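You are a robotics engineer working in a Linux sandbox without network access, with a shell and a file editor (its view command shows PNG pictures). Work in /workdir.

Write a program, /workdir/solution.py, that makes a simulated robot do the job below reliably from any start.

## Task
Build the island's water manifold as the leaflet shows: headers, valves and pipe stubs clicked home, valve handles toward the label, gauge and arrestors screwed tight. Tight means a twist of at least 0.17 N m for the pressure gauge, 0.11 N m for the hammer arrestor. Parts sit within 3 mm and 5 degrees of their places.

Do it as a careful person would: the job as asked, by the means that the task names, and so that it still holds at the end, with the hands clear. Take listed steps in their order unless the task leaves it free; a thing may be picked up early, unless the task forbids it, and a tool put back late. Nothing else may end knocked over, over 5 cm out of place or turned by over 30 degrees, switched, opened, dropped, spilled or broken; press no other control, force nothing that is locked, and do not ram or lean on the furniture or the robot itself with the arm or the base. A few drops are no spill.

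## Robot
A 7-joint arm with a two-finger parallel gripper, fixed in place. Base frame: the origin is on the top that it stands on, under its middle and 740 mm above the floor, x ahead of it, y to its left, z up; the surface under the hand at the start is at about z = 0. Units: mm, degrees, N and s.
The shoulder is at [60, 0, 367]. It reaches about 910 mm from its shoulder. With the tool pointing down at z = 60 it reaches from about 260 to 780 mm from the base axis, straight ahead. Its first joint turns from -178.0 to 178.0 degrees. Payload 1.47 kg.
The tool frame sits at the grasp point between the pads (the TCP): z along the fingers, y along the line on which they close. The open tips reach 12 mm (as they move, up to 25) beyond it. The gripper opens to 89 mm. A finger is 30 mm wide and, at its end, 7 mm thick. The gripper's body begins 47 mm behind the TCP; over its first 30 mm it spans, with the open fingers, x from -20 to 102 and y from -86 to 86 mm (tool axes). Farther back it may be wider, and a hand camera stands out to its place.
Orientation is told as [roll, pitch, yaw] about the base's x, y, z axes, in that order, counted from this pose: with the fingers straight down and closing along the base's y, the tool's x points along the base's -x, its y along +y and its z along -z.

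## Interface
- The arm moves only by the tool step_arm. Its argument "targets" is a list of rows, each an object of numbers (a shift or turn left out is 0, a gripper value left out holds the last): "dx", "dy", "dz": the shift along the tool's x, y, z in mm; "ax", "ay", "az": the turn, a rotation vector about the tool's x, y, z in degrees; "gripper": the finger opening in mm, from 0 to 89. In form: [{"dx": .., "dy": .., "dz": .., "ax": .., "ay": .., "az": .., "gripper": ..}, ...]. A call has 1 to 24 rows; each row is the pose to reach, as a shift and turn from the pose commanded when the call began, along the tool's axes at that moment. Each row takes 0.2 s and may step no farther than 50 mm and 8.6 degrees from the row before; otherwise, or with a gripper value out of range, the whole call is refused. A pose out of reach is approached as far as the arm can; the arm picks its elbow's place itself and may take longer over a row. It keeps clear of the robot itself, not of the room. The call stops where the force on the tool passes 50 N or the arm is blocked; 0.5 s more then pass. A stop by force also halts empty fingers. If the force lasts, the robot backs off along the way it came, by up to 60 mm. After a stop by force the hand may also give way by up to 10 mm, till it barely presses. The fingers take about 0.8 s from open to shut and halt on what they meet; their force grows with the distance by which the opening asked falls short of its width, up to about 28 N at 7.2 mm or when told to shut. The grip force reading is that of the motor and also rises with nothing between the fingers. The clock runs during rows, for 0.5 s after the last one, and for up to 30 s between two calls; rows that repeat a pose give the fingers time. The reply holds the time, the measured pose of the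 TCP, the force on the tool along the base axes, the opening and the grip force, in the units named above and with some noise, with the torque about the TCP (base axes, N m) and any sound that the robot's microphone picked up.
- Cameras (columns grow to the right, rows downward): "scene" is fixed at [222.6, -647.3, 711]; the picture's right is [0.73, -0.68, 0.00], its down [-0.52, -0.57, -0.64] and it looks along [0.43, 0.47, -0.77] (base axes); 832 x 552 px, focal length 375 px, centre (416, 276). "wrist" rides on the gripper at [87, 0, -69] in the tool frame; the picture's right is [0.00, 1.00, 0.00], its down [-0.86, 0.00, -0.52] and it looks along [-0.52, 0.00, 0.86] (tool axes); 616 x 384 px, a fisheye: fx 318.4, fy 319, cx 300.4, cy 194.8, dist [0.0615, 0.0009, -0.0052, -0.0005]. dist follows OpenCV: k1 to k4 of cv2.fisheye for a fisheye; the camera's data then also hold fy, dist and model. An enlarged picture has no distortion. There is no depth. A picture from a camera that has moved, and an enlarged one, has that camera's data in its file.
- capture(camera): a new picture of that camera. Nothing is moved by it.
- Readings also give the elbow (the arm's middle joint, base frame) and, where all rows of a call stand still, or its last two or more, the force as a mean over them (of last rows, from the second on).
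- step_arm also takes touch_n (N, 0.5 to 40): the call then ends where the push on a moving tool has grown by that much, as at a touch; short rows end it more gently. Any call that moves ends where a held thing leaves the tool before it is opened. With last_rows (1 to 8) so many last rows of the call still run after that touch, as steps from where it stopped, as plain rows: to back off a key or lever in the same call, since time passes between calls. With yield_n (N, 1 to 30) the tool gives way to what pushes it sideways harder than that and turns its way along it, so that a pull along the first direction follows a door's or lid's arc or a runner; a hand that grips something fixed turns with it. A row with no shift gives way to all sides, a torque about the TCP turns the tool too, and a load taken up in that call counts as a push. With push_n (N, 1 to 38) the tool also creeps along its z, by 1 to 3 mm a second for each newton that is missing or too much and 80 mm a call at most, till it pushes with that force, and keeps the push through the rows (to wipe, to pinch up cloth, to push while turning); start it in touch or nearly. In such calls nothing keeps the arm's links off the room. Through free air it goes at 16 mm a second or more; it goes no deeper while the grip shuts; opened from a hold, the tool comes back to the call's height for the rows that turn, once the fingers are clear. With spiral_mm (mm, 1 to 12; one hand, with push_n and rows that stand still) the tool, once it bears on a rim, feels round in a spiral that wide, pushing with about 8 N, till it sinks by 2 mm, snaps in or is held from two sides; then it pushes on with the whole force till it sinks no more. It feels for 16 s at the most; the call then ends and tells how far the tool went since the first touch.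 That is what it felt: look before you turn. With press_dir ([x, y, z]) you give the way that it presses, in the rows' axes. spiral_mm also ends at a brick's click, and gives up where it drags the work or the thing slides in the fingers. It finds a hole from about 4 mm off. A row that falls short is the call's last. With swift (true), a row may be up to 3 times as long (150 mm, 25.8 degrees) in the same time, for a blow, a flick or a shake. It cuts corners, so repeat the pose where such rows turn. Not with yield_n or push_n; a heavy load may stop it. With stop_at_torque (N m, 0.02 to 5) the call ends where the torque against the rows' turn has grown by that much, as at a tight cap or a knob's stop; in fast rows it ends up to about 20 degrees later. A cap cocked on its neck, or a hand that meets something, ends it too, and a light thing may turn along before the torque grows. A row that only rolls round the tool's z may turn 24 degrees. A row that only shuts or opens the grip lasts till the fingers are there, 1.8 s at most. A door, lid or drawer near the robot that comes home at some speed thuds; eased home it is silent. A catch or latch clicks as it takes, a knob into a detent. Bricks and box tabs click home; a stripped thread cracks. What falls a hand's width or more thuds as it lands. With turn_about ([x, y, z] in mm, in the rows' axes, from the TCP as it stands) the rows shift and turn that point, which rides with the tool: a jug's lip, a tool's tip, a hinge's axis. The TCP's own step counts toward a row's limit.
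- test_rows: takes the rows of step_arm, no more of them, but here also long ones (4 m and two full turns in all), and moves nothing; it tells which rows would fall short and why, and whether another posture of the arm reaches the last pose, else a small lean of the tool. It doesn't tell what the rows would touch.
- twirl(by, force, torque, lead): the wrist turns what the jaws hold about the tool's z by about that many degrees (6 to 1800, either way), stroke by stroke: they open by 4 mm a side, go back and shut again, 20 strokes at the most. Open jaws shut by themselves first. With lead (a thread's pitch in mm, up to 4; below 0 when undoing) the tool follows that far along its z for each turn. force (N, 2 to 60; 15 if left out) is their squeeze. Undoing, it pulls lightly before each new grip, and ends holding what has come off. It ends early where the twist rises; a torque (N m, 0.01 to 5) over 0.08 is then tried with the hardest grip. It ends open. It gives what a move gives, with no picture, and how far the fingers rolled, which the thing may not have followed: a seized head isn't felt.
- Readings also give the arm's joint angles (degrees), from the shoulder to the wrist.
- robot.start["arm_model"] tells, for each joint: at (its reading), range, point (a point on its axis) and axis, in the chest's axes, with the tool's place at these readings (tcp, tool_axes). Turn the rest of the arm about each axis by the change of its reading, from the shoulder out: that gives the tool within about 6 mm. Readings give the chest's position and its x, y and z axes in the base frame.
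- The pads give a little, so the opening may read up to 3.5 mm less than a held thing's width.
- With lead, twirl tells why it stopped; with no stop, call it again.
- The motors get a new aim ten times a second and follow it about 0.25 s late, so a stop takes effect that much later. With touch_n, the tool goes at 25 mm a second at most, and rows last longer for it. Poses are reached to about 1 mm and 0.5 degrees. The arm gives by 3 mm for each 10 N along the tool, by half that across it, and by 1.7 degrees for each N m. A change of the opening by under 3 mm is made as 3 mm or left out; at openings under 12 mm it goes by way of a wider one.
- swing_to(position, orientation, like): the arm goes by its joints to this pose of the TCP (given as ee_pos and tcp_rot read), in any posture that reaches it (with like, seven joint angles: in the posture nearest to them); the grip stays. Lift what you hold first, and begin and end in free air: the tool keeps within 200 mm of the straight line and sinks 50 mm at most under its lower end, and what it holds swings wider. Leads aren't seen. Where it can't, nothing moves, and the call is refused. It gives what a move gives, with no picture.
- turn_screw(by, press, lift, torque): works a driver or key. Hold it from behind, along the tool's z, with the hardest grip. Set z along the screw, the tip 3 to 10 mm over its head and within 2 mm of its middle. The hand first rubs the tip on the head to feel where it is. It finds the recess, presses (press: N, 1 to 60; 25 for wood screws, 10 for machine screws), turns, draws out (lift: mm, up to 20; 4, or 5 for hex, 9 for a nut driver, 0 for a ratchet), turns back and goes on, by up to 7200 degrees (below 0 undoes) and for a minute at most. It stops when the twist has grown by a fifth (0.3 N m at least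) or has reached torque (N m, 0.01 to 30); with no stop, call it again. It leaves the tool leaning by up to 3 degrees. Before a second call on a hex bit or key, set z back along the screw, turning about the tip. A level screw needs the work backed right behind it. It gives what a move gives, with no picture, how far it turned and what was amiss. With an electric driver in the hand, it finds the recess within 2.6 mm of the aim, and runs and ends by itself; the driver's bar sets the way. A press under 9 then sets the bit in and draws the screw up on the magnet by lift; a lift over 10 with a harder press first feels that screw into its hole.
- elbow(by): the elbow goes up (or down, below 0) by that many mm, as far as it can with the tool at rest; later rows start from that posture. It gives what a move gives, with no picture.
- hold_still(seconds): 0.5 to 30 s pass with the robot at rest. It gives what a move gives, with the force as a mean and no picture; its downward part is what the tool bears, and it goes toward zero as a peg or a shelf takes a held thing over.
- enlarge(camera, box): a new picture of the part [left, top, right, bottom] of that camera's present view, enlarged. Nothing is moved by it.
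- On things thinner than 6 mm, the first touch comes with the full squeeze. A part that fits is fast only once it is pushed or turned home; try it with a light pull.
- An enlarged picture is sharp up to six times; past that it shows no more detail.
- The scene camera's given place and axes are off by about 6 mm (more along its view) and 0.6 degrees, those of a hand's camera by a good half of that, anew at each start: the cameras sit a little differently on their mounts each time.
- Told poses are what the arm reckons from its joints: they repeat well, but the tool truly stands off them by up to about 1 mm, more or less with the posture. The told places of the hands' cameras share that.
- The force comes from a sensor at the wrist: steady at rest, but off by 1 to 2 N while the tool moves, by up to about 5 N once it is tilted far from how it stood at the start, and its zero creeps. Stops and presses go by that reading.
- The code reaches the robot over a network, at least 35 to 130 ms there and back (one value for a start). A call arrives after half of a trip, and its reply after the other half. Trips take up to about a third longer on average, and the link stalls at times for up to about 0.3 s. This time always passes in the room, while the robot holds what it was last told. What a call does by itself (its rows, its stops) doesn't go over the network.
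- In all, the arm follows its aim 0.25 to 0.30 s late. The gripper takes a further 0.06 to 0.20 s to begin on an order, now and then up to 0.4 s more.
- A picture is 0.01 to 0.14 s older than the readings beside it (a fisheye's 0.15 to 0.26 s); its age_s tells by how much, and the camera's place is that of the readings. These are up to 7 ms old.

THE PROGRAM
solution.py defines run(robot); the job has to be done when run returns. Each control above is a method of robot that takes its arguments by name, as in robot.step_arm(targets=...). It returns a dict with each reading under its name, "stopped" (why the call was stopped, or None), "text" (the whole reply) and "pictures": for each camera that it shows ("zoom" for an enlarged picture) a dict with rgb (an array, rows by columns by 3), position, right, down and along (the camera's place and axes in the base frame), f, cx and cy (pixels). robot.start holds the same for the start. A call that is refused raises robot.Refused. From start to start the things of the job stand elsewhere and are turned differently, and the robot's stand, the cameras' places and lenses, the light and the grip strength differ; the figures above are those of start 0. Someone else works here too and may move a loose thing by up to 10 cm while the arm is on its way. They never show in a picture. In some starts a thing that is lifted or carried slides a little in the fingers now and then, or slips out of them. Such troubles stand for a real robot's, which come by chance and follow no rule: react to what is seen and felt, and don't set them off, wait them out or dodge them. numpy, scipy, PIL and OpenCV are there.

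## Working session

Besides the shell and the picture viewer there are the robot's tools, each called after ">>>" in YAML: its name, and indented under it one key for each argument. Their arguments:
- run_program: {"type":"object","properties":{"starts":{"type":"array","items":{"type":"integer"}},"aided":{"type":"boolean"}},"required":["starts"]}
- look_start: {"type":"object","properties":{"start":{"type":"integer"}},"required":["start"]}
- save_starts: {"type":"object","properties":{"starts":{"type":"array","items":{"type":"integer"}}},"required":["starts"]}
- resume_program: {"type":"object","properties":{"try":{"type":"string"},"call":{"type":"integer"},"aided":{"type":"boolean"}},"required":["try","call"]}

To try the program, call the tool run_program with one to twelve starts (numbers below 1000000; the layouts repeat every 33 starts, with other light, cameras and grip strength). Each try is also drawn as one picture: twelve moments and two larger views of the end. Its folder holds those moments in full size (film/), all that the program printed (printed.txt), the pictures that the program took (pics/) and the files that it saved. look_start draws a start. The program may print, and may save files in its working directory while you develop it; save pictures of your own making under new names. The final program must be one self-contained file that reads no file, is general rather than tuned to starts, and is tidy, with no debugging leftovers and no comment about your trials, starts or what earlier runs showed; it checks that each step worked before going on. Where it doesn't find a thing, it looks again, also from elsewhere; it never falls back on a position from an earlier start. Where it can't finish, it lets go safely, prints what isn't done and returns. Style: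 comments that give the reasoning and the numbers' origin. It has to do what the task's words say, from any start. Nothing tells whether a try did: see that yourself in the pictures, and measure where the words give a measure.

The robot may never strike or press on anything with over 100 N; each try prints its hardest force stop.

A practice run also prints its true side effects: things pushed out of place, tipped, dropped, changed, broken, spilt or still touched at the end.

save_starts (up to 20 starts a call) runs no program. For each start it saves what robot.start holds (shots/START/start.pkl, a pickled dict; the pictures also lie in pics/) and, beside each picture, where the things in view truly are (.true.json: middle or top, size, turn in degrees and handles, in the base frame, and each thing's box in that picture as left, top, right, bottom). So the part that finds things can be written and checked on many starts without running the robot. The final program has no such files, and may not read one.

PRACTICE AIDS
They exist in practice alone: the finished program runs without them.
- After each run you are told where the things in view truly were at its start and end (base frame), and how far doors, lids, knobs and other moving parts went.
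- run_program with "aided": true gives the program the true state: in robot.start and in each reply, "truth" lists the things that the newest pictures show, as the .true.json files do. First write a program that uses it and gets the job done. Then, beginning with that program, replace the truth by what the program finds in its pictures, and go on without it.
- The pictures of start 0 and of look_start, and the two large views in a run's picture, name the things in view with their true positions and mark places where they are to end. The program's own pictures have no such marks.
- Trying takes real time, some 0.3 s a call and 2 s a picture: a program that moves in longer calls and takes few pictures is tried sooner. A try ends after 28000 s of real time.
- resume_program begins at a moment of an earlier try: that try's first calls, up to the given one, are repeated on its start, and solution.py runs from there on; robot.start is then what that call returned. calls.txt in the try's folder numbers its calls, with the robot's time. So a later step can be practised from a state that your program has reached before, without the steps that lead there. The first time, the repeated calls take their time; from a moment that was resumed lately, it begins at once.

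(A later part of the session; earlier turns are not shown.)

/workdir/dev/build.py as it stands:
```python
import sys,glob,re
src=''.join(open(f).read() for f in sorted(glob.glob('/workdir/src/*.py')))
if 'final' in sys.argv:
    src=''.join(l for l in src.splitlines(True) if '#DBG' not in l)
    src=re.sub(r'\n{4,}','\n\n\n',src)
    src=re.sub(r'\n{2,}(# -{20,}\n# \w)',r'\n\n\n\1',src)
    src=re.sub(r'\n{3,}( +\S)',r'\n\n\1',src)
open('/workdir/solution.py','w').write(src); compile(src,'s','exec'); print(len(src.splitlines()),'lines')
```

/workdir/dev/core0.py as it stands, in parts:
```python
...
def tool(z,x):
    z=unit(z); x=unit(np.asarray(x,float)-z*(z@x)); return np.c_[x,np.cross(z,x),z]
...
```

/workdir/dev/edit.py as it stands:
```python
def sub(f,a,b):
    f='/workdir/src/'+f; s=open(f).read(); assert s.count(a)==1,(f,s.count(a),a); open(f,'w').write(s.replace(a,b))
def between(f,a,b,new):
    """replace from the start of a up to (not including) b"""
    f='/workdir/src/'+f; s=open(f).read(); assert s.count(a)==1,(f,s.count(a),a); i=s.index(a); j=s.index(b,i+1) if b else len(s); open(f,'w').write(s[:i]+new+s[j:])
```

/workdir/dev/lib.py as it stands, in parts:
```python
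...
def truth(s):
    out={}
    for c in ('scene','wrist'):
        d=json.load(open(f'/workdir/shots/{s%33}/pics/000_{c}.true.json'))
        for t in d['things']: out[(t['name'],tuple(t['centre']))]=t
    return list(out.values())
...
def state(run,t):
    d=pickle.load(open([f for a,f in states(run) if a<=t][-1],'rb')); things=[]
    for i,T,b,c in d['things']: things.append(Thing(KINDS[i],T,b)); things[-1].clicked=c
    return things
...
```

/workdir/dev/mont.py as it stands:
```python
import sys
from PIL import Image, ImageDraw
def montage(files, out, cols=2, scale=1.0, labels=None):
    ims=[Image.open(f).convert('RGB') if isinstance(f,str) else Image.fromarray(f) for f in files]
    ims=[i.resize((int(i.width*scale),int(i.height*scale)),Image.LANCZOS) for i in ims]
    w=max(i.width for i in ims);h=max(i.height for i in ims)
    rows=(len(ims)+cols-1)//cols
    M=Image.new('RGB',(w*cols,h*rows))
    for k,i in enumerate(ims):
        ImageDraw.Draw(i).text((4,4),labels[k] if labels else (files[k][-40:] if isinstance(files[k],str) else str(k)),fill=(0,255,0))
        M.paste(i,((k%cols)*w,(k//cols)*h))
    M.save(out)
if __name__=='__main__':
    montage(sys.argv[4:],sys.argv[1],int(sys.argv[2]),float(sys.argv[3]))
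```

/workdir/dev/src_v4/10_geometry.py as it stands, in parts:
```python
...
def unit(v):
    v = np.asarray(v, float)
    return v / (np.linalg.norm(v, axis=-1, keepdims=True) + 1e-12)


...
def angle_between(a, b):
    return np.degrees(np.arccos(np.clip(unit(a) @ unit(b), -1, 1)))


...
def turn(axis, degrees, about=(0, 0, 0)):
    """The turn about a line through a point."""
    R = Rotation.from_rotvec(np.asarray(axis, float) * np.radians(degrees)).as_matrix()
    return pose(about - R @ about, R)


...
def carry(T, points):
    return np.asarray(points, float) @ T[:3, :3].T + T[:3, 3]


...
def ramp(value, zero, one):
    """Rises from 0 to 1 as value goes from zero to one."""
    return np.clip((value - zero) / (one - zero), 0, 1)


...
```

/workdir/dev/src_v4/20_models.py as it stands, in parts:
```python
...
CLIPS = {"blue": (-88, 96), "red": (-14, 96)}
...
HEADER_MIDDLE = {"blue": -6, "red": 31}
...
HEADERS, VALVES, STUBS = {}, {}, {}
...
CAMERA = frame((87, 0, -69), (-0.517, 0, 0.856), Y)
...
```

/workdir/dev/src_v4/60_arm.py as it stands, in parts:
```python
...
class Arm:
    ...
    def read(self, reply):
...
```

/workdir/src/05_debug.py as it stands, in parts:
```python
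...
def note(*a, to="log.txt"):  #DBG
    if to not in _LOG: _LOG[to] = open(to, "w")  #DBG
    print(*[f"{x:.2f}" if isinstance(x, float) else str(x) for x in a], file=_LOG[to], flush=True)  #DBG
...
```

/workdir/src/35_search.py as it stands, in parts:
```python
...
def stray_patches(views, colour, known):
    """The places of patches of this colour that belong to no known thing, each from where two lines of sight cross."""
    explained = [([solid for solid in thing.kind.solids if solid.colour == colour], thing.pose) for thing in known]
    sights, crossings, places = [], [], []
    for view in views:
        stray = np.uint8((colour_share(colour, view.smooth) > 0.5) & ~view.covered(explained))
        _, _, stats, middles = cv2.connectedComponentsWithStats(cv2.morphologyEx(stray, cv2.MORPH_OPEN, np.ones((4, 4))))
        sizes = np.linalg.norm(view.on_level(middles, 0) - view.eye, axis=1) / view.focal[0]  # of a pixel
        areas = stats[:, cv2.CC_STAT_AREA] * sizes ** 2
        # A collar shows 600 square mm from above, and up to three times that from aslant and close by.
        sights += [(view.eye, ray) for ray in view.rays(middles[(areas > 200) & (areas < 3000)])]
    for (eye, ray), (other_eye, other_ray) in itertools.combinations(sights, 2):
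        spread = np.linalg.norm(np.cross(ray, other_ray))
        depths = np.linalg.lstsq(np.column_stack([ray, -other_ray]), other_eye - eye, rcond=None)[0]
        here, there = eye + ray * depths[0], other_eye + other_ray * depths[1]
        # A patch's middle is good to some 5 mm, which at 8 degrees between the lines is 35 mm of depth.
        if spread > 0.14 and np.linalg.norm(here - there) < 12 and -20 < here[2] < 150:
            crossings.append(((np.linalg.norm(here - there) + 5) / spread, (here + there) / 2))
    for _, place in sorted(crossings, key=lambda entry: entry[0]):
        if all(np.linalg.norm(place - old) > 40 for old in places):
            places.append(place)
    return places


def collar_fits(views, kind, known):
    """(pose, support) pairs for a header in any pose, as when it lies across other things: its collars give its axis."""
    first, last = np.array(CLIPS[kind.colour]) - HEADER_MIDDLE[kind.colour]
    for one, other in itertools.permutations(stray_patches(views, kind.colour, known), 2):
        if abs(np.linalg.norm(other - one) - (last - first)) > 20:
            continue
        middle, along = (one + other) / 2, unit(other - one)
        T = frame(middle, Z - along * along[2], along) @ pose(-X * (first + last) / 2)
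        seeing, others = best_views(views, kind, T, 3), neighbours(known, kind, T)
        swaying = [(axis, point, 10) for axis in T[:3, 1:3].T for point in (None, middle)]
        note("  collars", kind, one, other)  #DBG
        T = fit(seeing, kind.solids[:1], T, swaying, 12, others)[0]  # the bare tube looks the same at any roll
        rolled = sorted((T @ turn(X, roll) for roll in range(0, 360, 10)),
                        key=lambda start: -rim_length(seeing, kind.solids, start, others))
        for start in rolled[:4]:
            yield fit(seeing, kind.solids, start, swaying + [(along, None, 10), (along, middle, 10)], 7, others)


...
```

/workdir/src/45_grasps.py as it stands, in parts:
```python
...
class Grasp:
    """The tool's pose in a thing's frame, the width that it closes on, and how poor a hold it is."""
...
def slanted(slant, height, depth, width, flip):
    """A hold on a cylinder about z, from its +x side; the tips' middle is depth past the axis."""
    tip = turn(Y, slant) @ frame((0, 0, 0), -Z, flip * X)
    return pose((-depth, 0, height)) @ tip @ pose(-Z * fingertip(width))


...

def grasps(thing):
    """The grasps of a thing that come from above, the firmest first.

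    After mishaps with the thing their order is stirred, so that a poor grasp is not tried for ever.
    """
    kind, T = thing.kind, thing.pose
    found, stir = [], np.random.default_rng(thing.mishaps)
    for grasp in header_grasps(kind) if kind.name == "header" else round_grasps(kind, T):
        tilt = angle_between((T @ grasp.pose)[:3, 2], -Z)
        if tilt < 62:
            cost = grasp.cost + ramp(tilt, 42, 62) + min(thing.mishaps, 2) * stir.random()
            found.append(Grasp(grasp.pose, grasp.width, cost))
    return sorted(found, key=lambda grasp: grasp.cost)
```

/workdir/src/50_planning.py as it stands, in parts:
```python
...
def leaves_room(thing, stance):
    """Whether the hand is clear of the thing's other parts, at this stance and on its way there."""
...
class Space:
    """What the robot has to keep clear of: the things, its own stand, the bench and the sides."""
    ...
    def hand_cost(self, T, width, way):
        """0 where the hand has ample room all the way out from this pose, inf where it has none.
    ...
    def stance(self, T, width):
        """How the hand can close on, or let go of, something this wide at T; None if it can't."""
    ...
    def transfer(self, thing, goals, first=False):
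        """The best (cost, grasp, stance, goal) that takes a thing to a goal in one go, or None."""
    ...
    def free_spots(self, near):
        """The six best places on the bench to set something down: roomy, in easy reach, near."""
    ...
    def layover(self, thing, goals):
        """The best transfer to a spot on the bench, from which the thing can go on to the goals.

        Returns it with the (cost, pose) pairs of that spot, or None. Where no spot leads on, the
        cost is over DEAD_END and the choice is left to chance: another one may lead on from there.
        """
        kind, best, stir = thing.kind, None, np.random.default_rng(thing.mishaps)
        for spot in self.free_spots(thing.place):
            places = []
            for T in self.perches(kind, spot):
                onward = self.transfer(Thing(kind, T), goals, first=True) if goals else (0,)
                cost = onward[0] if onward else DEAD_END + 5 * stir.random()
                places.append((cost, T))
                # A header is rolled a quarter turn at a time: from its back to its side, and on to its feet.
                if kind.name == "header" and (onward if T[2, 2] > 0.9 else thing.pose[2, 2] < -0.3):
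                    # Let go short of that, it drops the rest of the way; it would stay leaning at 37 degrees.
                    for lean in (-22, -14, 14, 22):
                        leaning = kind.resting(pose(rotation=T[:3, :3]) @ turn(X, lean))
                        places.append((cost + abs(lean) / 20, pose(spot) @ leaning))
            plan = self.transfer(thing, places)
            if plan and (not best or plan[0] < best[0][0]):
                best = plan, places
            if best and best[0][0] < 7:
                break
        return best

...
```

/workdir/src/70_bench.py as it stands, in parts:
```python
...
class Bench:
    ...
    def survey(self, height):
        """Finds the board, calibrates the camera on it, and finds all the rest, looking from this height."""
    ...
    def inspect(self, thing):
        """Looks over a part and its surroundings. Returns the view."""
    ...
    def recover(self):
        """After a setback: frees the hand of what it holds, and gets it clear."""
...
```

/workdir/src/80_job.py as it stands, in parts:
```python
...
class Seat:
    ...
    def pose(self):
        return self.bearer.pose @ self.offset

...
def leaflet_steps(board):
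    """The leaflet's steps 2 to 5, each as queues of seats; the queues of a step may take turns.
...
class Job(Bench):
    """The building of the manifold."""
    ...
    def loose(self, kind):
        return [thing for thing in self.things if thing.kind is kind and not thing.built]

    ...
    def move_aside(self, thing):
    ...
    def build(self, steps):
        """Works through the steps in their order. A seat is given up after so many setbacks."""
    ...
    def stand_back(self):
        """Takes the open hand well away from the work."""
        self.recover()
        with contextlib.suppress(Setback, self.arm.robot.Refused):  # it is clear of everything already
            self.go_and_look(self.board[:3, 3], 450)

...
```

```bash
cd /workdir && cat > /tmp/t3.py <<'E'
from lib import *
import lib, collections
lib.note=lambda *a,**k:None
run='075_start832261'
things=state(run,740); th=[t for t in things if t.kind is HEADERS['red']][0]
np.set_printoptions(precision=2)
print(th.pose, things[0].pose)
sp=Space([t for t in things if t is not th]); t0=time.process_time()
G=grasps(th); C=collections.Counter(); ok=[]
for g in G:
    T=th.pose@g.pose; way=unit(Z-T[:3,1]*T[2,1])
    if sp.hand_cost(T,34,way)==np.inf: C['hand']+=1; continue
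    s=sp.stance(T,g.width)
    if not s: C['arm']+=1; continue
    if not leaves_room(th,s): C['own']+=1; continue
    C['ok']+=1; ok.append((g,s))
print(C,time.process_time()-t0)
for g,s in ok[:60]:
    z=g.pose[:3,2]; print(round(g.cost,2),round(s.cost,2),'roll',round(float(np.degrees(np.arctan2(z[1],-z[2])))),'pitch',round(float(np.degrees(np.arcsin(z[0])))),g.pose[:3,3].round(),'tilt',round(angle_between(s.tool[:3,2],-Z)))
print([ (R[:3,2].round(2), R[2,3].round(1)) for R in th.kind.perches], [ (R[:3,2].round(2), R[2,3].round(1)) for R in th.kind.rests])
E
dev/py /tmp/t3.py; grep -n "perches" -B3 -A6 src/20_models.py
```

```text
[[   0.21   -0.16   -0.97  215.22]
 [  -0.98   -0.03   -0.21 -160.87]
 [  -0.      0.99   -0.16   40.8 ]
 [   0.      0.      0.      1.  ]] [[ -0.     1.     0.   255.49]
 [ -1.    -0.     0.   -61.68]
 [  0.     0.     1.    17.84]
 [  0.     0.     0.     1.  ]]
Counter({'hand': 776, 'own': 132, 'arm': 4}) 7.209840616
[(array([0., 0., 1.]), np.float64(21.0)), (array([ 0., -1.,  0.]), np.float64(19.8)), (array([0., 1., 0.]), np.float64(19.8))] [(array([0., 0., 1.]), np.float64(21.0)), (array([ 0., -1.,  0.]), np.float64(19.8)), (array([0., 1., 0.]), np.float64(19.8)), (array([ 0., -0., -1.]), np.float64(41.0))]
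109-        self.rests = [self.resting(tip, foot) for tip in tips] + [self.resting(tip) for tip in rare_tips]
110-        self.usual = len(tips)
111-        # The rests in which it may be set down on the way.
112:        perches = {"header": tips, "gauge": [LYING, *tips], "stub": [UPRIGHT, LYING],
113-                   "valve": [tips[0], tips[0] @ END_OVER_END]}
114:        self.perches = [self.resting(tip) for tip in perches.get(name, tips[:1])]
115-
116-    def __str__(self):
117-        return f"{self.colour} {self.name}".strip()
118-
119-    def resting(self, tip, foot=0):
120-        return shifted(tip, Z * (foot - carry(tip, self.corners)[:, 2].min()))
```

```bash
cd /workdir && sed -n 1,182p src/20_models.py
```

```text
# ---------------------------------------------------------------------------------------------
# The shapes of the things, measured from close pictures (mm)
# ---------------------------------------------------------------------------------------------

# Board frame: origin in the middle of its top, x along the headers toward their caps, y away from
# the ISLAND WATER label. The leaflet has the cold (blue) header next to that label, both brass
# inlets at the COLD and HOT tags, and the gauge on the cold header's outer port.
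BOARD_TOP = 18
ROW = {"blue": -40.4, "red": 60.1}
CLIPS = {"blue": (-88, 96), "red": (-14, 96)}
PORTS = {"blue": (-123, -53), "red": (-53,)}
SPIGOTS = {"blue": (5, 65, 125), "red": (65, 125)}
HEADER_MIDDLE = {"blue": -6, "red": 31}
HEADER_LENGTH = {"blue": 308, "red": 236}
CLIP_FLOOR = 3
TUBE_HEIGHT = 21  # of a header's axis over the foot of its collars
PORT_TOP, SPIGOT_TOP = 30, 41  # over that axis


def over_board(board, point):
    return (np.abs(carry(inverse(board), point)[:2]) < (180, 108)).all()


def board_shape():
    solids = [box("wood", (-180, 180), (-108, 108), (-BOARD_TOP, 0)),
              box("white", (-75.3, 75.5), (-104, -79.8), (0, 0.3)),
              box("blue", (-138.3, -93), (-101.9, -81.9), (0, 0.3)),
              box("red", (-134, -89), (50.1, 70.1), (0, 0.3))]
    wall = ((27, 0), (27, 24), (23.5, 24), (20.5, 18), (20.5, 0))
    for colour, y in ROW.items():
        for x in CLIPS[colour]:
            ends = (x - 13.4, x + 13.4)
            solids.append(box("black", ends, (y - 27, y + 27), (0, 9.5)))
            solids += [Solid("black", [(end, y + side * b, h) for end in ends for b, h in wall])
                       for side in (-1, 1)]
    return solids


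def header_shape(colour):
    """Origin on the tube's axis at half its length; x toward the cap, z along the spigots."""
    half, middle = HEADER_LENGTH[colour] / 2, HEADER_MIDDLE[colour]
    solids = [lathe("copper", [(12.6 - half, 14.2), (half - 10, 14.2)], axis=X),
              lathe("copper", [(half - 10, 15.2), (half, 15.2)], axis=X),
              lathe("brass", [(-half, 11), (12.6 - half, 11)], axis=X)]
    solids += [box(colour, (x - middle - 7.7, x - middle + 7.7), (-19.8, 19.8), (-TUBE_HEIGHT, 18.5))
               for x in CLIPS[colour]]
    solids += [lathe("brass", [(8, 11.8), (PORT_TOP, 11.8)], (x - middle, 0, 0)) for x in PORTS[colour]]
    for x in SPIGOTS[colour]:
        foot = (x - middle, 0, 0)
        solids += [lathe("copper", [(8, 11), (19, 11), (22, 8)], foot),
                   lathe("copper", [(22, 7.9), (SPIGOT_TOP - 1.5, 7.9), (SPIGOT_TOP, 7)], foot)]
    return solids


def valve_shape(colour):
    """Origin in the middle; z along the bore, x toward the handle."""
    cuff = np.array([(8.3, 12), (9.8, 13.15), (28.8, 13.15), (30, 12.2)])
    return [lathe(colour, cuff), lathe(colour, cuff * [-1, 1]),
            lathe("brass", [(-8.3, 11.4), (0, 12.3), (8.3, 11.4)]),
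            lathe("brass", [(9, 3.9), (18.5, 3.9)], axis=X, sides=8),
            lathe(colour, [(-14, 2.6), (-12, 4.8), (12, 4.8), (14, 2.6)], (23, 0, 0), Y, sides=8)]


def stub_shape(colour):
    """Origin in the middle; z along the pipe."""
    return [lathe(colour, [(-40, 8), (40, 8)])]


def arrestor_shape():
    """Origin in the middle; the thread is at the lower end of z."""
    return [lathe("copper", [(-29, 9), (-24, 12.5), (41, 12.5), (47, 10), (49, 6)]),
            lathe("brass", [(-38, 9.6), (-29, 9.6)]),
            lathe("brass", [(-49, 5), (-47.5, 6.4), (-38, 6.4)])]


def gauge_shape():
    """Origin in the middle; the thread is at the lower end of z, the dial at the upper."""
    return [lathe("black", [(1.5, 25), (20, 25)]),
            lathe("plain", [(20, 25.4), (25.45, 25.4)]),
            lathe("white", [(25.45, 25.4), (25.5, 25.4)]),
            lathe("brass", [(-6.3, 5.6), (1.5, 5.6)]),
            lathe("brass", [(-14.8, 9.5), (-6.3, 9.5)]),
            lathe("brass", [(-25.5, 5), (-24, 6.3), (-14.8, 6.3)])]


def leaflet_shape():
    """Origin under the middle of the sheet's lower edge; y toward the struts behind it."""
    return [Solid("white", [(x, y + d, z) for x in (-210, 210) for y, z in ((0, 0), (146, 265))
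                            for d in (0, 3)]),
            box("white", (-210, 210), (0, 193), (0, 2)),
            Solid("plain", [(x, y, z) for x in (-130, 130) for y, z in ((6, 2), (120, 205), (190, 2))])]


class Kind:
    """A kind of thing: its shape, how many there are, and the ways in which it can rest.

    A rest is its pose on a surface at z = 0, up to a shift on that surface and a turn about z.
    """

    def __init__(self, name, colour, count, solids, tips, rare_tips=(), foot=0):
        self.name, self.colour, self.count, self.solids = name, colour, count, solids
        self.corners = np.vstack([solid.corners for solid in solids])
        self.radius = np.linalg.norm(np.ptp(self.corners, axis=0)) / 2
        self.spacing = np.clip(self.radius / 40, 3, 6)
        self.round = name in ("gauge", "arrestor", "stub")  # turning it about its z changes nothing
        # Its ends look alike, but only the lower one, as it is laid out, grips in its seat.
        self.two_ended = name in ("valve", "stub")
        self.rests = [self.resting(tip, foot) for tip in tips] + [self.resting(tip) for tip in rare_tips]
        self.usual = len(tips)
        # The rests in which it may be set down on the way.
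        perches = {"header": tips, "gauge": [LYING, *tips], "stub": [UPRIGHT, LYING],
                   "valve": [tips[0], tips[0] @ END_OVER_END]}
        self.perches = [self.resting(tip) for tip in perches.get(name, tips[:1])]

    def __str__(self):
        return f"{self.colour} {self.name}".strip()

    def resting(self, tip, foot=0):
        return shifted(tip, Z * (foot - carry(tip, self.corners)[:, 2].min()))

    def points(self):
        return np.vstack([solid.surface(self.spacing) for solid in self.solids])


UPRIGHT, LYING = np.eye(4), turn(X, 90)
END_OVER_END = turn(X, 180)  # leaves a valve or a stub looking as it did
BOARD = Kind("board", "", 1, board_shape(), [UPRIGHT])
LEAFLET = Kind("leaflet", "", 1, leaflet_shape(), [UPRIGHT])
PIPE_HOLDER = Kind("pipe holder", "", 1, [box("wood", (-125, 125), (-25, 25), (0, 30))], [UPRIGHT])
GAUGE_HOLDER = Kind("gauge holder", "", 1, [box("wood", (-100, 100), (-22, 22), (0, 24))], [UPRIGHT])
# The gauge stands on its stem, lies on its dial, leans on stem and rim, or stands on its rim.
GAUGE = Kind("gauge", "", 1, gauge_shape(), [UPRIGHT, turn(X, 180)], [turn(X, 54.5), LYING])
ARRESTOR = Kind("arrestor", "", 2, arrestor_shape(), [LYING, UPRIGHT])
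HEADERS, VALVES, STUBS = {}, {}, {}
for _colour, _places in SPIGOTS.items():
    # A header that has fallen may also stand on the flat ends of its spigots.
    HEADERS[_colour] = Kind("header", _colour, 1, header_shape(_colour), [UPRIGHT, LYING, turn(X, -90)],
                            [turn(X, 180)])
    # A valve rolls till the end of its handle's bar meets the bench, 3 degrees short of level.
    VALVES[_colour] = Kind("valve", _colour, len(_places), valve_shape(_colour),
                           [turn(Y, -3) @ LYING, UPRIGHT])
    # The floor of the holder's holes is 8 mm over the bench.
    STUBS[_colour] = Kind("stub", _colour, len(_places), stub_shape(_colour), [UPRIGHT],
                          [LYING, UPRIGHT], foot=8)
# Large things come first, since they hide, or look in part like, the small ones.
KINDS = [BOARD, LEAFLET, *HEADERS.values(), PIPE_HOLDER, GAUGE_HOLDER, *VALVES.values(),
         *STUBS.values(), ARRESTOR, GAUGE]


def fingertip(width):
    """How far the tips reach past the TCP: they ride on 55 mm links, 12 mm out when fully open."""
    return np.sqrt(55 ** 2 - (width / 2 - 9) ** 2) - 30


@functools.cache
def finger_shapes(width):
    """Both fingers and their links in the tool frame, at this opening."""
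    inner, tip = width / 2, fingertip(width)
    swing = np.arcsin((inner - 9) / 55) + np.radians(25.5)
    knuckle = (35 + 57 * np.sin(swing), -91 + 57 * np.cos(swing))
    profiles = [[(inner, tip), (inner + 7, tip), (inner + 7, tip - 8), (inner, tip - 8)],
                [(inner, tip - 8), (inner + 11, tip - 8), (inner + 14, tip - 40), (inner, tip - 40)],
                [(inner + 2, tip - 40), (inner + 17, tip - 37), (inner + 33, tip - 56), knuckle,
                 (knuckle[0], knuckle[1] - 12), (42, -98), (12, -76)]]
    return [Solid("plain", [(x, side * y, z) for x in (-15, 15) for y, z in profile])
            for profile in profiles for side in (-1, 1)]


# The gripper's body, its flange with the cable's plug, the box on its back, the camera on its arm.
HAND_BODY = [Solid("plain", [(sx * x, sy * y, z) for sx in (-1, 1) for sy in (-1, 1)
                             for x, y, z in ((22, 40, -47), (30, 51, -80), (37, 51, -150))]),
             box("plain", (-42, 42), (-58, 42), (-190, -150)),
             box("plain", (-56, -30), (-30, 30), (-122, -78)),
             Solid("plain", [(x, y, z) for y in (-24, 24) for x, z in (
                 (66, -78), (103, -55), (119, -82), (82, -106), (30, -160), (30, -135))])]
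CAMERA = frame((87, 0, -69), (-0.517, 0, 0.856), Y)
# The robot's own stand: plate, post under it, column and the pole at its back.
PLATE = box("plain", (-137, 137.5), (-131.5, 215.5), (68, 103))
STAND = [PLATE, lathe("plain", [(0, 92), (68, 92)]), lathe("plain", [(103, 66), (440, 66)], (60, 0, 0)),
         lathe("plain", [(103, 36), (900, 36)], (-100, 170, 0))]
```

```bash
cd /workdir && cat > /tmp/e2.py <<'E'
from edit import *
between('45_grasps.py','''@functools.cache
def header_grasps(kind):''','''def grasps(thing):''','''@functools.cache
def header_grasps(kind):
    """Holds on the tube or on a collar. Its weight and its two clips both have their middle near x = 5."""
    found, pitches = [], (0, -20, 20, -35, 35)

    def add(middle, roll, pitch, depth, flip, width, cost):
        hold = pose(middle) @ turn(X, roll) @ turn(Y, -90) @ slanted(90 + pitch, 0, depth, width, flip)
        # The camera can't make out what comes nearer than 45 mm.
        near = np.linalg.norm(kind.points - carry(hold, CAMERA[:3, 3]), axis=1).min()
        cost += abs(middle[0] - 5) / 30 + abs(pitch) / 40 + abs(roll) / 50 + ramp(near, 45, 25)
        found.append(Grasp(hold, width, cost + ramp(depth, 10, 2) ** 2))

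    rolls = [0, 180] + [side * roll for roll in (20, 38, 52, 62, 75, 90, 128, 150) for side in (-1, 1)]
    for x, roll, pitch, depth, flip in itertools.product(
            (5, -6, -18, 18, 30, 41, 55, -35), rolls, pitches, (10, 6, 3), (1, -1)):
        # The farther the tips pass the axis, the safer the hold; but slanting ones soon meet the bench.
        if (depth < 10 or abs(roll) + abs(pitch) <= 20) and (depth > 3 or roll % 90):
            add(X * x, roll, pitch, depth, flip, 28.4, 0)
    # A collar is the last resort. More than 60 mm from the middle, the weight would twist it in the pads.
    for x, aside, roll, pitch, flip in itertools.product(
            np.array(CLIPS[kind.colour]) - HEADER_MIDDLE[kind.colour], (0, -7, 7), (0, -90, 90, 180), pitches, (1, -1)):
        if abs(x + aside - 5) <= 60:
            add((x + aside, 0, -1.25), roll, pitch, 8, flip, 39.5, 4)
    return found


''')
sub('50_planning.py','''        kind, best, stir = thing.kind, None, np.random.default_rng(thing.mishaps)
        for spot in self.free_spots(thing.place):
''','''        if not self.transfer(thing, [(0, thing.pose)], first=True):  # it can't be taken at all
            return None
        kind, best, stir = thing.kind, None, np.random.default_rng(thing.mishaps)
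        for spot in self.free_spots(thing.place):
''')
E
cp src/45_grasps.py /tmp/45_old.py; dev/py /tmp/e2.py
cat >> /tmp/t3.py <<'E'
steps=leaflet_steps(things[0]); seat=steps[0][1][0]
t0=time.process_time(); print('direct',sp.transfer(th,seat.goals),time.process_time()-t0)
p=sp.layover(th,seat.goals); print('layover',p and (p[0][0],p[0][1].width,p[0][1].pose[:3,3],p[0][3]),time.process_time()-t0)
ns=dict(vars(lib)); exec(open('/tmp/45_old.py').read(),ns)
for k in HEADERS.values():
    A,B=ns['header_grasps'](k),header_grasps(k); print(len(A),len(B),max(np.abs(a.pose-b.pose).max()+abs(a.cost-b.cost) for a,b in zip(A,B)))
E
dev/py /tmp/t3.py
```

```text
[[   0.21   -0.16   -0.97  215.22]
 [  -0.98   -0.03   -0.21 -160.87]
 [  -0.      0.99   -0.16   40.8 ]
 [   0.      0.      0.      1.  ]] [[ -0.     1.     0.   255.49]
 [ -1.    -0.     0.   -61.68]
 [  0.     0.     1.    17.84]
 [  0.     0.     0.     1.  ]]
Counter({'hand': 802, 'own': 141, 'ok': 11, 'arm': 8}) 8.032822229
7.86 1.08 roll -90 pitch 0 [65. 16. -1.] tilt 9
7.86 2.12 roll -90 pitch 0 [65. 16. -1.] tilt 9
8.03 3.93 roll -90 pitch -20 [-37.  14.  -1.] tilt 22
8.13 0.22 roll -90 pitch -20 [66. 14. -1.] tilt 22
8.13 2.17 roll -90 pitch -20 [66. 14. -1.] tilt 22
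8.36 5.24 roll -90 pitch 20 [57. 14. -1.] tilt 22
8.5 0.59 roll -90 pitch -35 [72. 12. -1.] tilt 36
8.5 2.15 roll -90 pitch -35 [72. 12. -1.] tilt 36
8.64 3.01 roll -90 pitch -35 [-38.  12.  -1.] tilt 36
8.79 3.22 roll -90 pitch -20 [-37.  14.  -1.] tilt 22
9.12 5.24 roll -90 pitch 20 [57. 14. -1.] tilt 22
[(array([0., 0., 1.]), np.float64(21.0)), (array([ 0., -1.,  0.]), np.float64(19.8)), (array([0., 1., 0.]), np.float64(19.8))] [(array([0., 0., 1.]), np.float64(21.0)), (array([ 0., -1.,  0.]), np.float64(19.8)), (array([0., 1., 0.]), np.float64(19.8)), (array([ 0., -0., -1.]), np.float64(41.0))]
direct None 0.4680323890000011
layover (np.float64(28.806531734621224), 39.5, array([66.19, 14.5 , -1.25]), array([[   0.87,    0.  ,   -0.5 ,   15.33],
       [  -0.5 ,    0.  ,   -0.87, -431.58],
       [   0.  ,    1.  ,    0.  ,   19.8 ],
       [   0.  ,    0.  ,    0.  ,    1.  ]])) 142.640680837
2640 2640 1.5987211554602254e-14
2640 2840 1.509903313490213e-14
```

```bash
cd /workdir && grep -n " 67[0-9]\.\| 68[0-9]\.\| 69[0-9]\." runs/075_start832261/calls.txt | cut -c1-140 | head -20; head -3 runs/075_start832261/calls.txt | cut -c1-160
cat > RESUME <<'E'
/workdir/runs/075_start832261/state_681.6.pkl
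for t in job.things: t.fallen = t.kind is HEADERS["red"]
for q in steps[0]: q[0].setbacks = 6
job.build(steps[:1]); job.stand_back()
print([(str(q[0].kind), q[0].done, q[0].setbacks) for q in steps[0]])
E
cp RESUME dev/resume_collar.txt; python3 dev/build.py
```

```text
341:341 670.5 s swing_to
342:342 671.7 s swing_to
343:343 675.4 s step_arm
344:344 676.7 s step_arm
345:345 678.1 s step_arm
346:346 681.6 s step_arm
347:347 682.9 s step_arm
348:348 684.8 s swing_to
349:349 686.5 s swing_to
350:350 688.2 s step_arm
351:351 689.3 s hold_still
352:352 689.4 s capture
353:353 694.8 s swing_to
354:354 695.9 s hold_still
355:355 696.0 s capture
356:356 697.4 s swing_to
357:357 698.5 s hold_still
358:358 698.7 s capture
1 1.1 s step_arm
2 2.8 s swing_to
3 4.5 s swing_to
2896 lines
```

>>> resume_program:
  try: "075_start832261"
  call: 352

```text
start 832261: the program ran to its end; ended at 880 s after 131 calls; force stops 0; side effects: none; picture: runs/076_start832261/film.png
truly, at the start (base frame, mm): cold header middle [264.0, 206.0, 31.0], turned 5.0 degrees; hot header middle [281.0, 291.0, 31.0], turned -5.0 degrees; hammer arrestor middle [425.0, 334.0, 13.0], turned -109.0 degrees; hammer arrestor middle [396.0, 95.0, 13.0], turned 77.0 degrees; pressure gauge middle [315.0, 505.0, 26.0], turned -64.0 degrees; blue valve middle [136.0, -546.0, 13.0], turned -15.0 degrees; blue valve middle [350.0, -398.0, 13.0], turned -126.0 degrees; blue valve middle [86.0, -259.0, 13.0], turned 20.0 degrees; red valve middle [419.0, -90.0, 13.0], turned 31.0 degrees; red valve middle [460.0, -393.0, 13.0], turned -175.0 degrees; blue pipe stub middle [220.0, -475.0, 48.0], turned -90.0 degrees; blue pipe stub middle [320.0, -475.0, 48.0], turned -90.0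 degrees; blue pipe stub middle [420.0, -475.0, 48.0], turned -90.0 degrees; red pipe stub middle [270.0, -475.0, 48.0], turned -90.0 degrees; red pipe stub middle [370.0, -475.0, 48.0], turned -90.0 degrees; pipe holder middle [320.0, -475.0, 15.0], turned -90.0 degrees
truly, at the end (base frame, mm): cold header middle [215.0, -54.0, 52.0], turned -90.0 degrees; hot header middle [315.0, -90.0, 52.0], turned -90.0 degrees; hammer arrestor middle [425.0, 334.0, 13.0], turned -109.0 degrees; hammer arrestor middle [469.0, 90.0, 13.0], turned 1.0 degrees; pressure gauge middle [315.0, 505.0, 26.0], turned -64.0 degrees; blue valve middle [136.0, -546.0, 13.0], turned -15.0 degrees; blue valve middle [350.0, -398.0, 13.0], turned -126.0 degrees; blue valve middle [86.0, -259.0, 13.0], turned 20.0 degrees; red valve middle [419.0, -90.0, 13.0], turned 31.0 degrees; red valve middle [460.0, -393.0, 13.0], turned -175.0 degrees; blue pipe stub middle [220.0, -475.0, 48.0], turned -90.0 degrees; blue pipe stub middle [320.0, -475.0, 48.0], turned -90.0 degrees; blue pipe stub middle [420.0, -475.0, 48.0], turned -90.0 degrees; red pipe stub middle [270.0, -475.0, 48.0], turned -90.0 degrees; red pipe stub middle [370.0, -475.0, 48.0], turned -90.0 degrees; manifold leaflet middle [577.0, -112.0, 133.0], turned -90.0 degrees
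[('blue header', True, 6), ('red header', True, 6)]
```

```bash
cd /workdir; cut -c1-170 runs/076_start832261/log.txt | grep -v "candidate\|collars\|merits"
```

```text
found red header 0 of 1
found red header 0 of 1
lost sight of arrestor [379.1  73.   12.3]
found red header 1 of 1 [340.  58.  39.]
found arrestor 0 of 1
found arrestor 0 of 1
found arrestor 0 of 1
found arrestor 1 of 1 [471.  89.  12.]
plan red header [340.2  57.8  39. ] 0.91 t 725.70
  pick red header [340.   57.7  39.1] alone d=[-0.5 -0.3  0.1] r=[-0.2  0.1 -0. ] both d=[-0.2 -0.1  0.1] r=[-0.1  0.1  0. ]
  gripped 28.10 of 28.40 aim [ 0.4  0.5 -0. ] F [-1.4 -0.6  0.7] tilt 19.98 open 34
  sight board 0.92 d=[0.2 0.6 0.4] r=[0. 0. 0.]
  hold red header still 284.28 0.88 d=[ 1.3 -0.3  0.8] r=[-1.2  0.6  0.3]
  insert red header of 21 [0. 0.] F [-0.   0.   0.2] [-0.1 -0.6 12.4] d=[-0.1 -0.6 12.4] r=[ 0.1  0.1 -0. ] tilt 19.59
   ! 772.60 step_arm  {'heard': 'snap'}
  pushed d=[-0.4 -0.1  0.1] r=[ 0.  -0.3 -0. ] [ 2.9 -0.6 19.1] 1
  measure red header 1 0.81 d=[0.3 0.4 1.2] r=[ 0.3  0.3 -0. ]
  measure red header 2 0.81 d=[-0.5  0.6  0.1] r=[0.2 0.2 0.1]
DONE red header t 789.50 cpu 16.25
plan blue header [263.4 205.4  21. ] 2.82 t 800.30
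  pick blue header [263.6 205.8  21. ] alone d=[0.2 0.7 0. ] r=[-0.  -0.   0.1] both d=[ 0.1  0.4 -0. ] r=[-0.  -0.   0.1]
  gripped 28.10 of 28.40 aim [ 0.5  0.2 -0.1] F [ 0.1  0.3 -0.1] tilt 20.02 open 34
  sight board 0.69 d=[ 0.4  0.2 -0.2] r=[0. 0. 0.]
  hold blue header still 223.41 0.85 d=[ 0.7 -1.   0.7] r=[-0.1  0.7 -0. ]
  insert blue header of 21 [0. 0.] F [-0.4 -0.1 -0.3] [ 0.2  0.3 13.1] d=[ 0.2  0.3 13.1] r=[0.2 0.2 0.1] tilt 19.63
   ! 858.40 step_arm  {'heard': 'snap'}
  pushed d=[-0.7  1.3  1. ] r=[ 0.1 -0.3  0. ] [ 1.2 -0.  21.8] 1
  measure blue header 1 0.73 d=[0.6 0.2 0.2] r=[0.  0.2 0.1]
  measure blue header 2 0.80 d=[ 0.3  0.4 -0.1] r=[-0.1  0.3  0. ]
DONE blue header t 875.10 cpu 33.94
END t 880.30 cpu 34.08 MB 302
```

```bash
cd /workdir && cat > RESUME <<'E'
/workdir/runs/060_start144477/state_survey.pkl
job = Job(arm.robot); arm = job.arm
job.survey(520)
steps = leaflet_steps(job.things[0])
G = grasps.__globals__; full = G["header_grasps"]
G["header_grasps"] = lambda kind: [g for g in full(kind) if g.width > 35 and g.pose[0, 3] > 50]
t = job.loose(HEADERS["red"])[0]
note("FOUND", t.place, t.pose[:3, 2].round(2).tolist())
try:
    job.move_aside(t); job.inspect(t); note("AFTER COLLAR", t.place, t.pose[:3, 2].round(2).tolist())
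except Setback as e:
    note("SETBACK collar", e); job.recover()
G["header_grasps"] = full
for q in steps[0]: q[0].setbacks = 6
job.build(steps[:1]); job.stand_back()
print([(str(q[0].kind), q[0].done, q[0].setbacks) for q in steps[0]])
E
cp RESUME dev/resume_collar.txt; dev/py -c "
from lib import *
for s in (19457,94163): print([ (t['name'],t['centre'],t.get('size')) for t in truth(s) if 'header' in t['name']])"
```

```text
[('cold header', [450.0, 31.0, 31.0], [308.0, 40.0, 62.0]), ('hot header', [466.0, 130.0, 20.0], [236.0, 40.0, 62.0])]
[('cold header', [348.0, 143.0, 31.0], [308.0, 40.0, 62.0]), ('hot header', [398.0, 234.0, 20.0], [236.0, 40.0, 62.0])]
```

>>> resume_program:
  try: "071_start19457"
  call: 1

```text
start 19457: the program ran to its end; ended at 447 s after 246 calls; force stops 0; side effects: none; picture: runs/077_start19457/film.png
truly, at the start (base frame, mm): cold header middle [450.0, 31.0, 31.0], turned -179.0 degrees; hot header middle [466.0, 130.0, 20.0], turned -178.0 degrees; hammer arrestor middle [489.0, 189.0, 13.0], turned -51.0 degrees; hammer arrestor middle [310.0, 182.0, 13.0], turned 169.0 degrees; pressure gauge middle [379.0, 286.0, 26.0], turned 172.0 degrees; blue valve middle [246.0, -477.0, 13.0], turned 177.0 degrees; blue valve middle [392.0, -377.0, 13.0], turned 60.0 degrees; blue valve middle [117.0, -650.0, 13.0], turned -51.0 degrees; red valve middle [373.0, -727.0, 13.0], turned -117.0 degrees; red valve middle [475.0, -491.0, 13.0], turned -87.0 degrees; blue pipe stub middle [309.0, -626.0, 48.0], turned -86.0 degrees; blue pipe stub middle [409.0, -619.0, 48.0], turned -86.0 degrees; blue pipe stub middle [509.0, -613.0, 48.0], turned -86.0 degrees; red pipe stub middle [359.0, -623.0, 48.0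], turned -86.0 degrees; red pipe stub middle [459.0, -616.0, 48.0], turned -86.0 degrees; manifold leaflet middle [574.0, -220.0, 133.0], turned -90.0 degrees
truly, at the end (base frame, mm): cold header middle [215.0, -204.0, 52.0], turned -90.0 degrees; hot header middle [315.0, -240.0, 52.0], turned -90.0 degrees; hammer arrestor middle [489.0, 189.0, 13.0], turned -51.0 degrees; hammer arrestor middle [310.0, 182.0, 13.0], turned 169.0 degrees; pressure gauge middle [379.0, 286.0, 26.0], turned 172.0 degrees; blue valve middle [246.0, -477.0, 13.0], turned 177.0 degrees; blue valve middle [392.0, -377.0, 13.0], turned 60.0 degrees; blue valve middle [117.0, -650.0, 13.0], turned -51.0 degrees; red valve middle [373.0, -727.0, 13.0], turned -117.0 degrees; red valve middle [475.0, -491.0, 13.0], turned -87.0 degrees; blue pipe stub middle [309.0, -626.0, 48.0], turned -86.0 degrees; blue pipe stub middle [409.0, -619.0, 48.0], turned -86.0 degrees; blue pipe stub middle [509.0, -613.0, 48.0], turned -86.0 degrees; red pipe stub middle [359.0, -623.0, 48.0], turned -86.0 degrees; red pipe stub middle [459.0, -616.0, 48.0], turned -86.0 degrees; manifold leaflet middle [574.0, -220.0, 133.0], turned -90.0 degrees
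[('blue header', True, 6), ('red header', True, 7.5)]
```

```bash
cd /workdir; cut -c1-170 runs/077_start19457/log.txt | grep -v "candidate\|collars\|merits" | tail -n +14
```

```text
scene 0.90 [-3.1  1.3  0. ] [3.8 1.2 0.2]
board [ 255.3 -209.3   17.4] -89.96 grey [104. 100.  96.] [104. 101.  95.]
FOUND [467.4 121.3  19.8] [-0.04, 1.0, -0.0]
  pick red header [466.6 121.3  19.8] alone d=[-0.2  0.5  0. ] r=[0.  0.  0.3] both d=[-0.1  0.2  0. ] r=[0.  0.  0.1]
  gripped 40.10 of 39.50 aim [ 0.  -0.1 -0.2] F [ 0.  -0.1  0.3] tilt 0.02 open 46
  hold red header still 124.44 0.65 d=[ 0.7  1.5 -4. ] r=[-2.9 -1.8 -0.2]
  hold red header slid 166.80 0.87 d=[ 0.2  2.5 -6.1] r=[-5.2 -0.8 -0.2]
   ! 137.80 step_arm {'touch_n': 4} {'stopped': 'stopped in row 11: the force on the tool changed by as much as was asked; the commanded po'}
  set down red header [  49.2 -399.5   35.7] short by 0.54 [ 0.2  0.2 -3.2]
AFTER COLLAR [  14.5 -340.6   19.8] [-0.86, -0.5, 0.0]
plan blue header [450.1  32.4  21. ] 1.53 t 156.30
  pick blue header [450.5  32.4  20.9] alone d=[ 0.9 -0.   0. ] r=[ 0.  -0.1  0. ] both d=[ 0.4 -0.  -0. ] r=[-0. -0.  0.]
  gripped 28.30 of 28.40 aim [-0.6  0.4  0.2] F [ 0.  -0.9  0.2] tilt 0.03 open 34
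  sight board 0.88 d=[ 1.1  0.5 -0.2] r=[0. 0. 0.]
  hold blue header still 289.08 0.76 d=[ 0.6  1.5 -0.3] r=[0.  0.1 0. ]
  insert blue header of 21 [0. 0.] F [-0.1 -0.1 -0.1] [-0.2  0.2 13.4] d=[-0.2  0.2 13.4] r=[ 0.1  0.1 -0. ] tilt 0.06
   ! 211.20 step_arm  {'heard': 'snap'}
  pushed d=[-0.3 -0.7  0.7] r=[ 0.   0.1 -0. ] [-2.5 -0.4  9. ] 1
  measure blue header 1 0.67 d=[0.8 0.4 0.7] r=[0.1 0.2 0. ]
  measure blue header 2 0.78 d=[0.3 0.7 0.1] r=[ 0.2  0.4 -0. ]
DONE blue header t 228.10 cpu 78.58
plan red header [  15.4 -341.6   19.8] None t 235.20
  layover (np.float64(3.4), array([  15.5, -489.4,   25.2]))
lost sight of red header [  15.4 -341.6   19.8]
SETBACK red header the red header is no longer where it was t 269.40
found red header 1 of 1 [  28. -421.   20.]
plan red header [  28.5 -421.    19.8] None t 289.50
  layover (np.float64(3.2), array([  15.5, -489.4,   25.2]))
  pick red header [  28.8 -420.7   19.8] alone d=[0.3 0.1 0. ] r=[ 0.1  0.  -0.2] both d=[0.3 0.3 0. ] r=[ 0.1  0.1 -0.2]
  gripped 28.30 of 28.40 aim [ 0.3 -0.2 -0.4] F [-0.3  0.3 -0.5] tilt 27.96 open 34
  hold red header still 117.04 0.61 d=[-1.5  1.8  0.3] r=[-0.1 -0.1 -0.2]
  hold red header slid 156.35 0.73 d=[-0.4  3.6 -0.6] r=[ 0.6 -0.7  0.3]
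  set down red header [   2.4 -487.5   38.4] short by -0.50 [-0.1  0.3 -0.3]
plan red header [  15.1 -490.2   21. ] 0.50 t 380.50
  pick red header [  14.4 -490.1   20.9] alone d=[-1. -0. -0.] r=[ 0.  -0.  -0.1] both d=[-0.7  0.1 -0. ] r=[-0.  -0.1 -0.2]
  gripped 28.30 of 28.40 aim [-0.4  0.2  0.1] F [ 0.3  0.3 -0.4] tilt 0.16 open 34
  sight board 0.84 d=[ 0.5  0.6 -0.1] r=[0. 0. 0.]
  hold red header still 244.80 0.74 d=[ 0.2  1.9 -1.4] r=[-0.3 -1.1 -0. ]
  insert red header of 21 [0. 0.] F [-0.4  0.2 -0. ] [-0.5  0.3 13.4] d=[-0.5  0.3 13.4] r=[ 0.1 -0.3 -0.2] tilt 0.83
   ! 424.70 step_arm  {'heard': 'snap'}
  pushed d=[-0.6 -1.   1.6] r=[-0.1  0.1 -0.2] [-0.4  0.9 19. ] 1
  measure red header 1 0.81 d=[-0.   0.5  0.1] r=[ 0.3  0.1 -0.1]
  measure red header 2 0.81 d=[0.2 0.9 0.4] r=[ 0.2  0.2 -0.1]
DONE red header t 441.10 cpu 220.35
END t 447.10 cpu 220.51 MB 527
```

```bash
cd /workdir && rm RESUME && python3 dev/build.py final && python3 dev/lint.py; awk 'length>120{print FILENAME":"FNR": "length}' solution.py; grep -n "DBG\|note(\|pickle\|open(" solution.py
```

```text
2798 lines
undefined set()
solution.py:806: 121
solution.py:825: 121
```

```bash
cd /workdir && cat > /tmp/e3.py <<'E'
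from edit import *
sub('35_search.py','''        _, _, stats, middles = cv2.connectedComponentsWithStats(cv2.morphologyEx(stray, cv2.MORPH_OPEN, np.ones((4, 4))))
''','''        stray = cv2.morphologyEx(stray, cv2.MORPH_OPEN, np.ones((4, 4)))
        _, _, stats, middles = cv2.connectedComponentsWithStats(stray)
''')
sub('35_search.py','''"""(pose, support) pairs for a header in any pose, as when it lies across other things: its collars give its axis."""''','''"""(pose, support) pairs for a header in any pose, even across other things: its collars give its axis."""''')
E
dev/py /tmp/e3.py; python3 dev/build.py final && python3 dev/lint.py; awk 'length>120{print FILENAME":"FNR": "length}' solution.py; cp solution.py dev/final_v5.py; rm -rf dev/src_v5; cp -r src dev/src_v5; md5sum solution.py; ls RESUME; for s in 27751 112909 198437 283099 364289 449971 531863 613181 697507 779747 861293 944659; do echo -n "$s:$((s%33)):$(ls -d runs/*start$s shots/$s 2>/dev/null | wc -l) "; done; echo
```

```text
2799 lines
undefined set()
36d14554ee93a725a995e3e78531b0b1  solution.py
27751:31:0 112909:16:0 198437:8:0 283099:25:0 364289:2:0 449971:16:0 531863:2:0 613181:8:0 697507:19:0 779747:23:0 861293:26:0 944659:1:0 ls: cannot access 'RESUME': No such file or directory
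```

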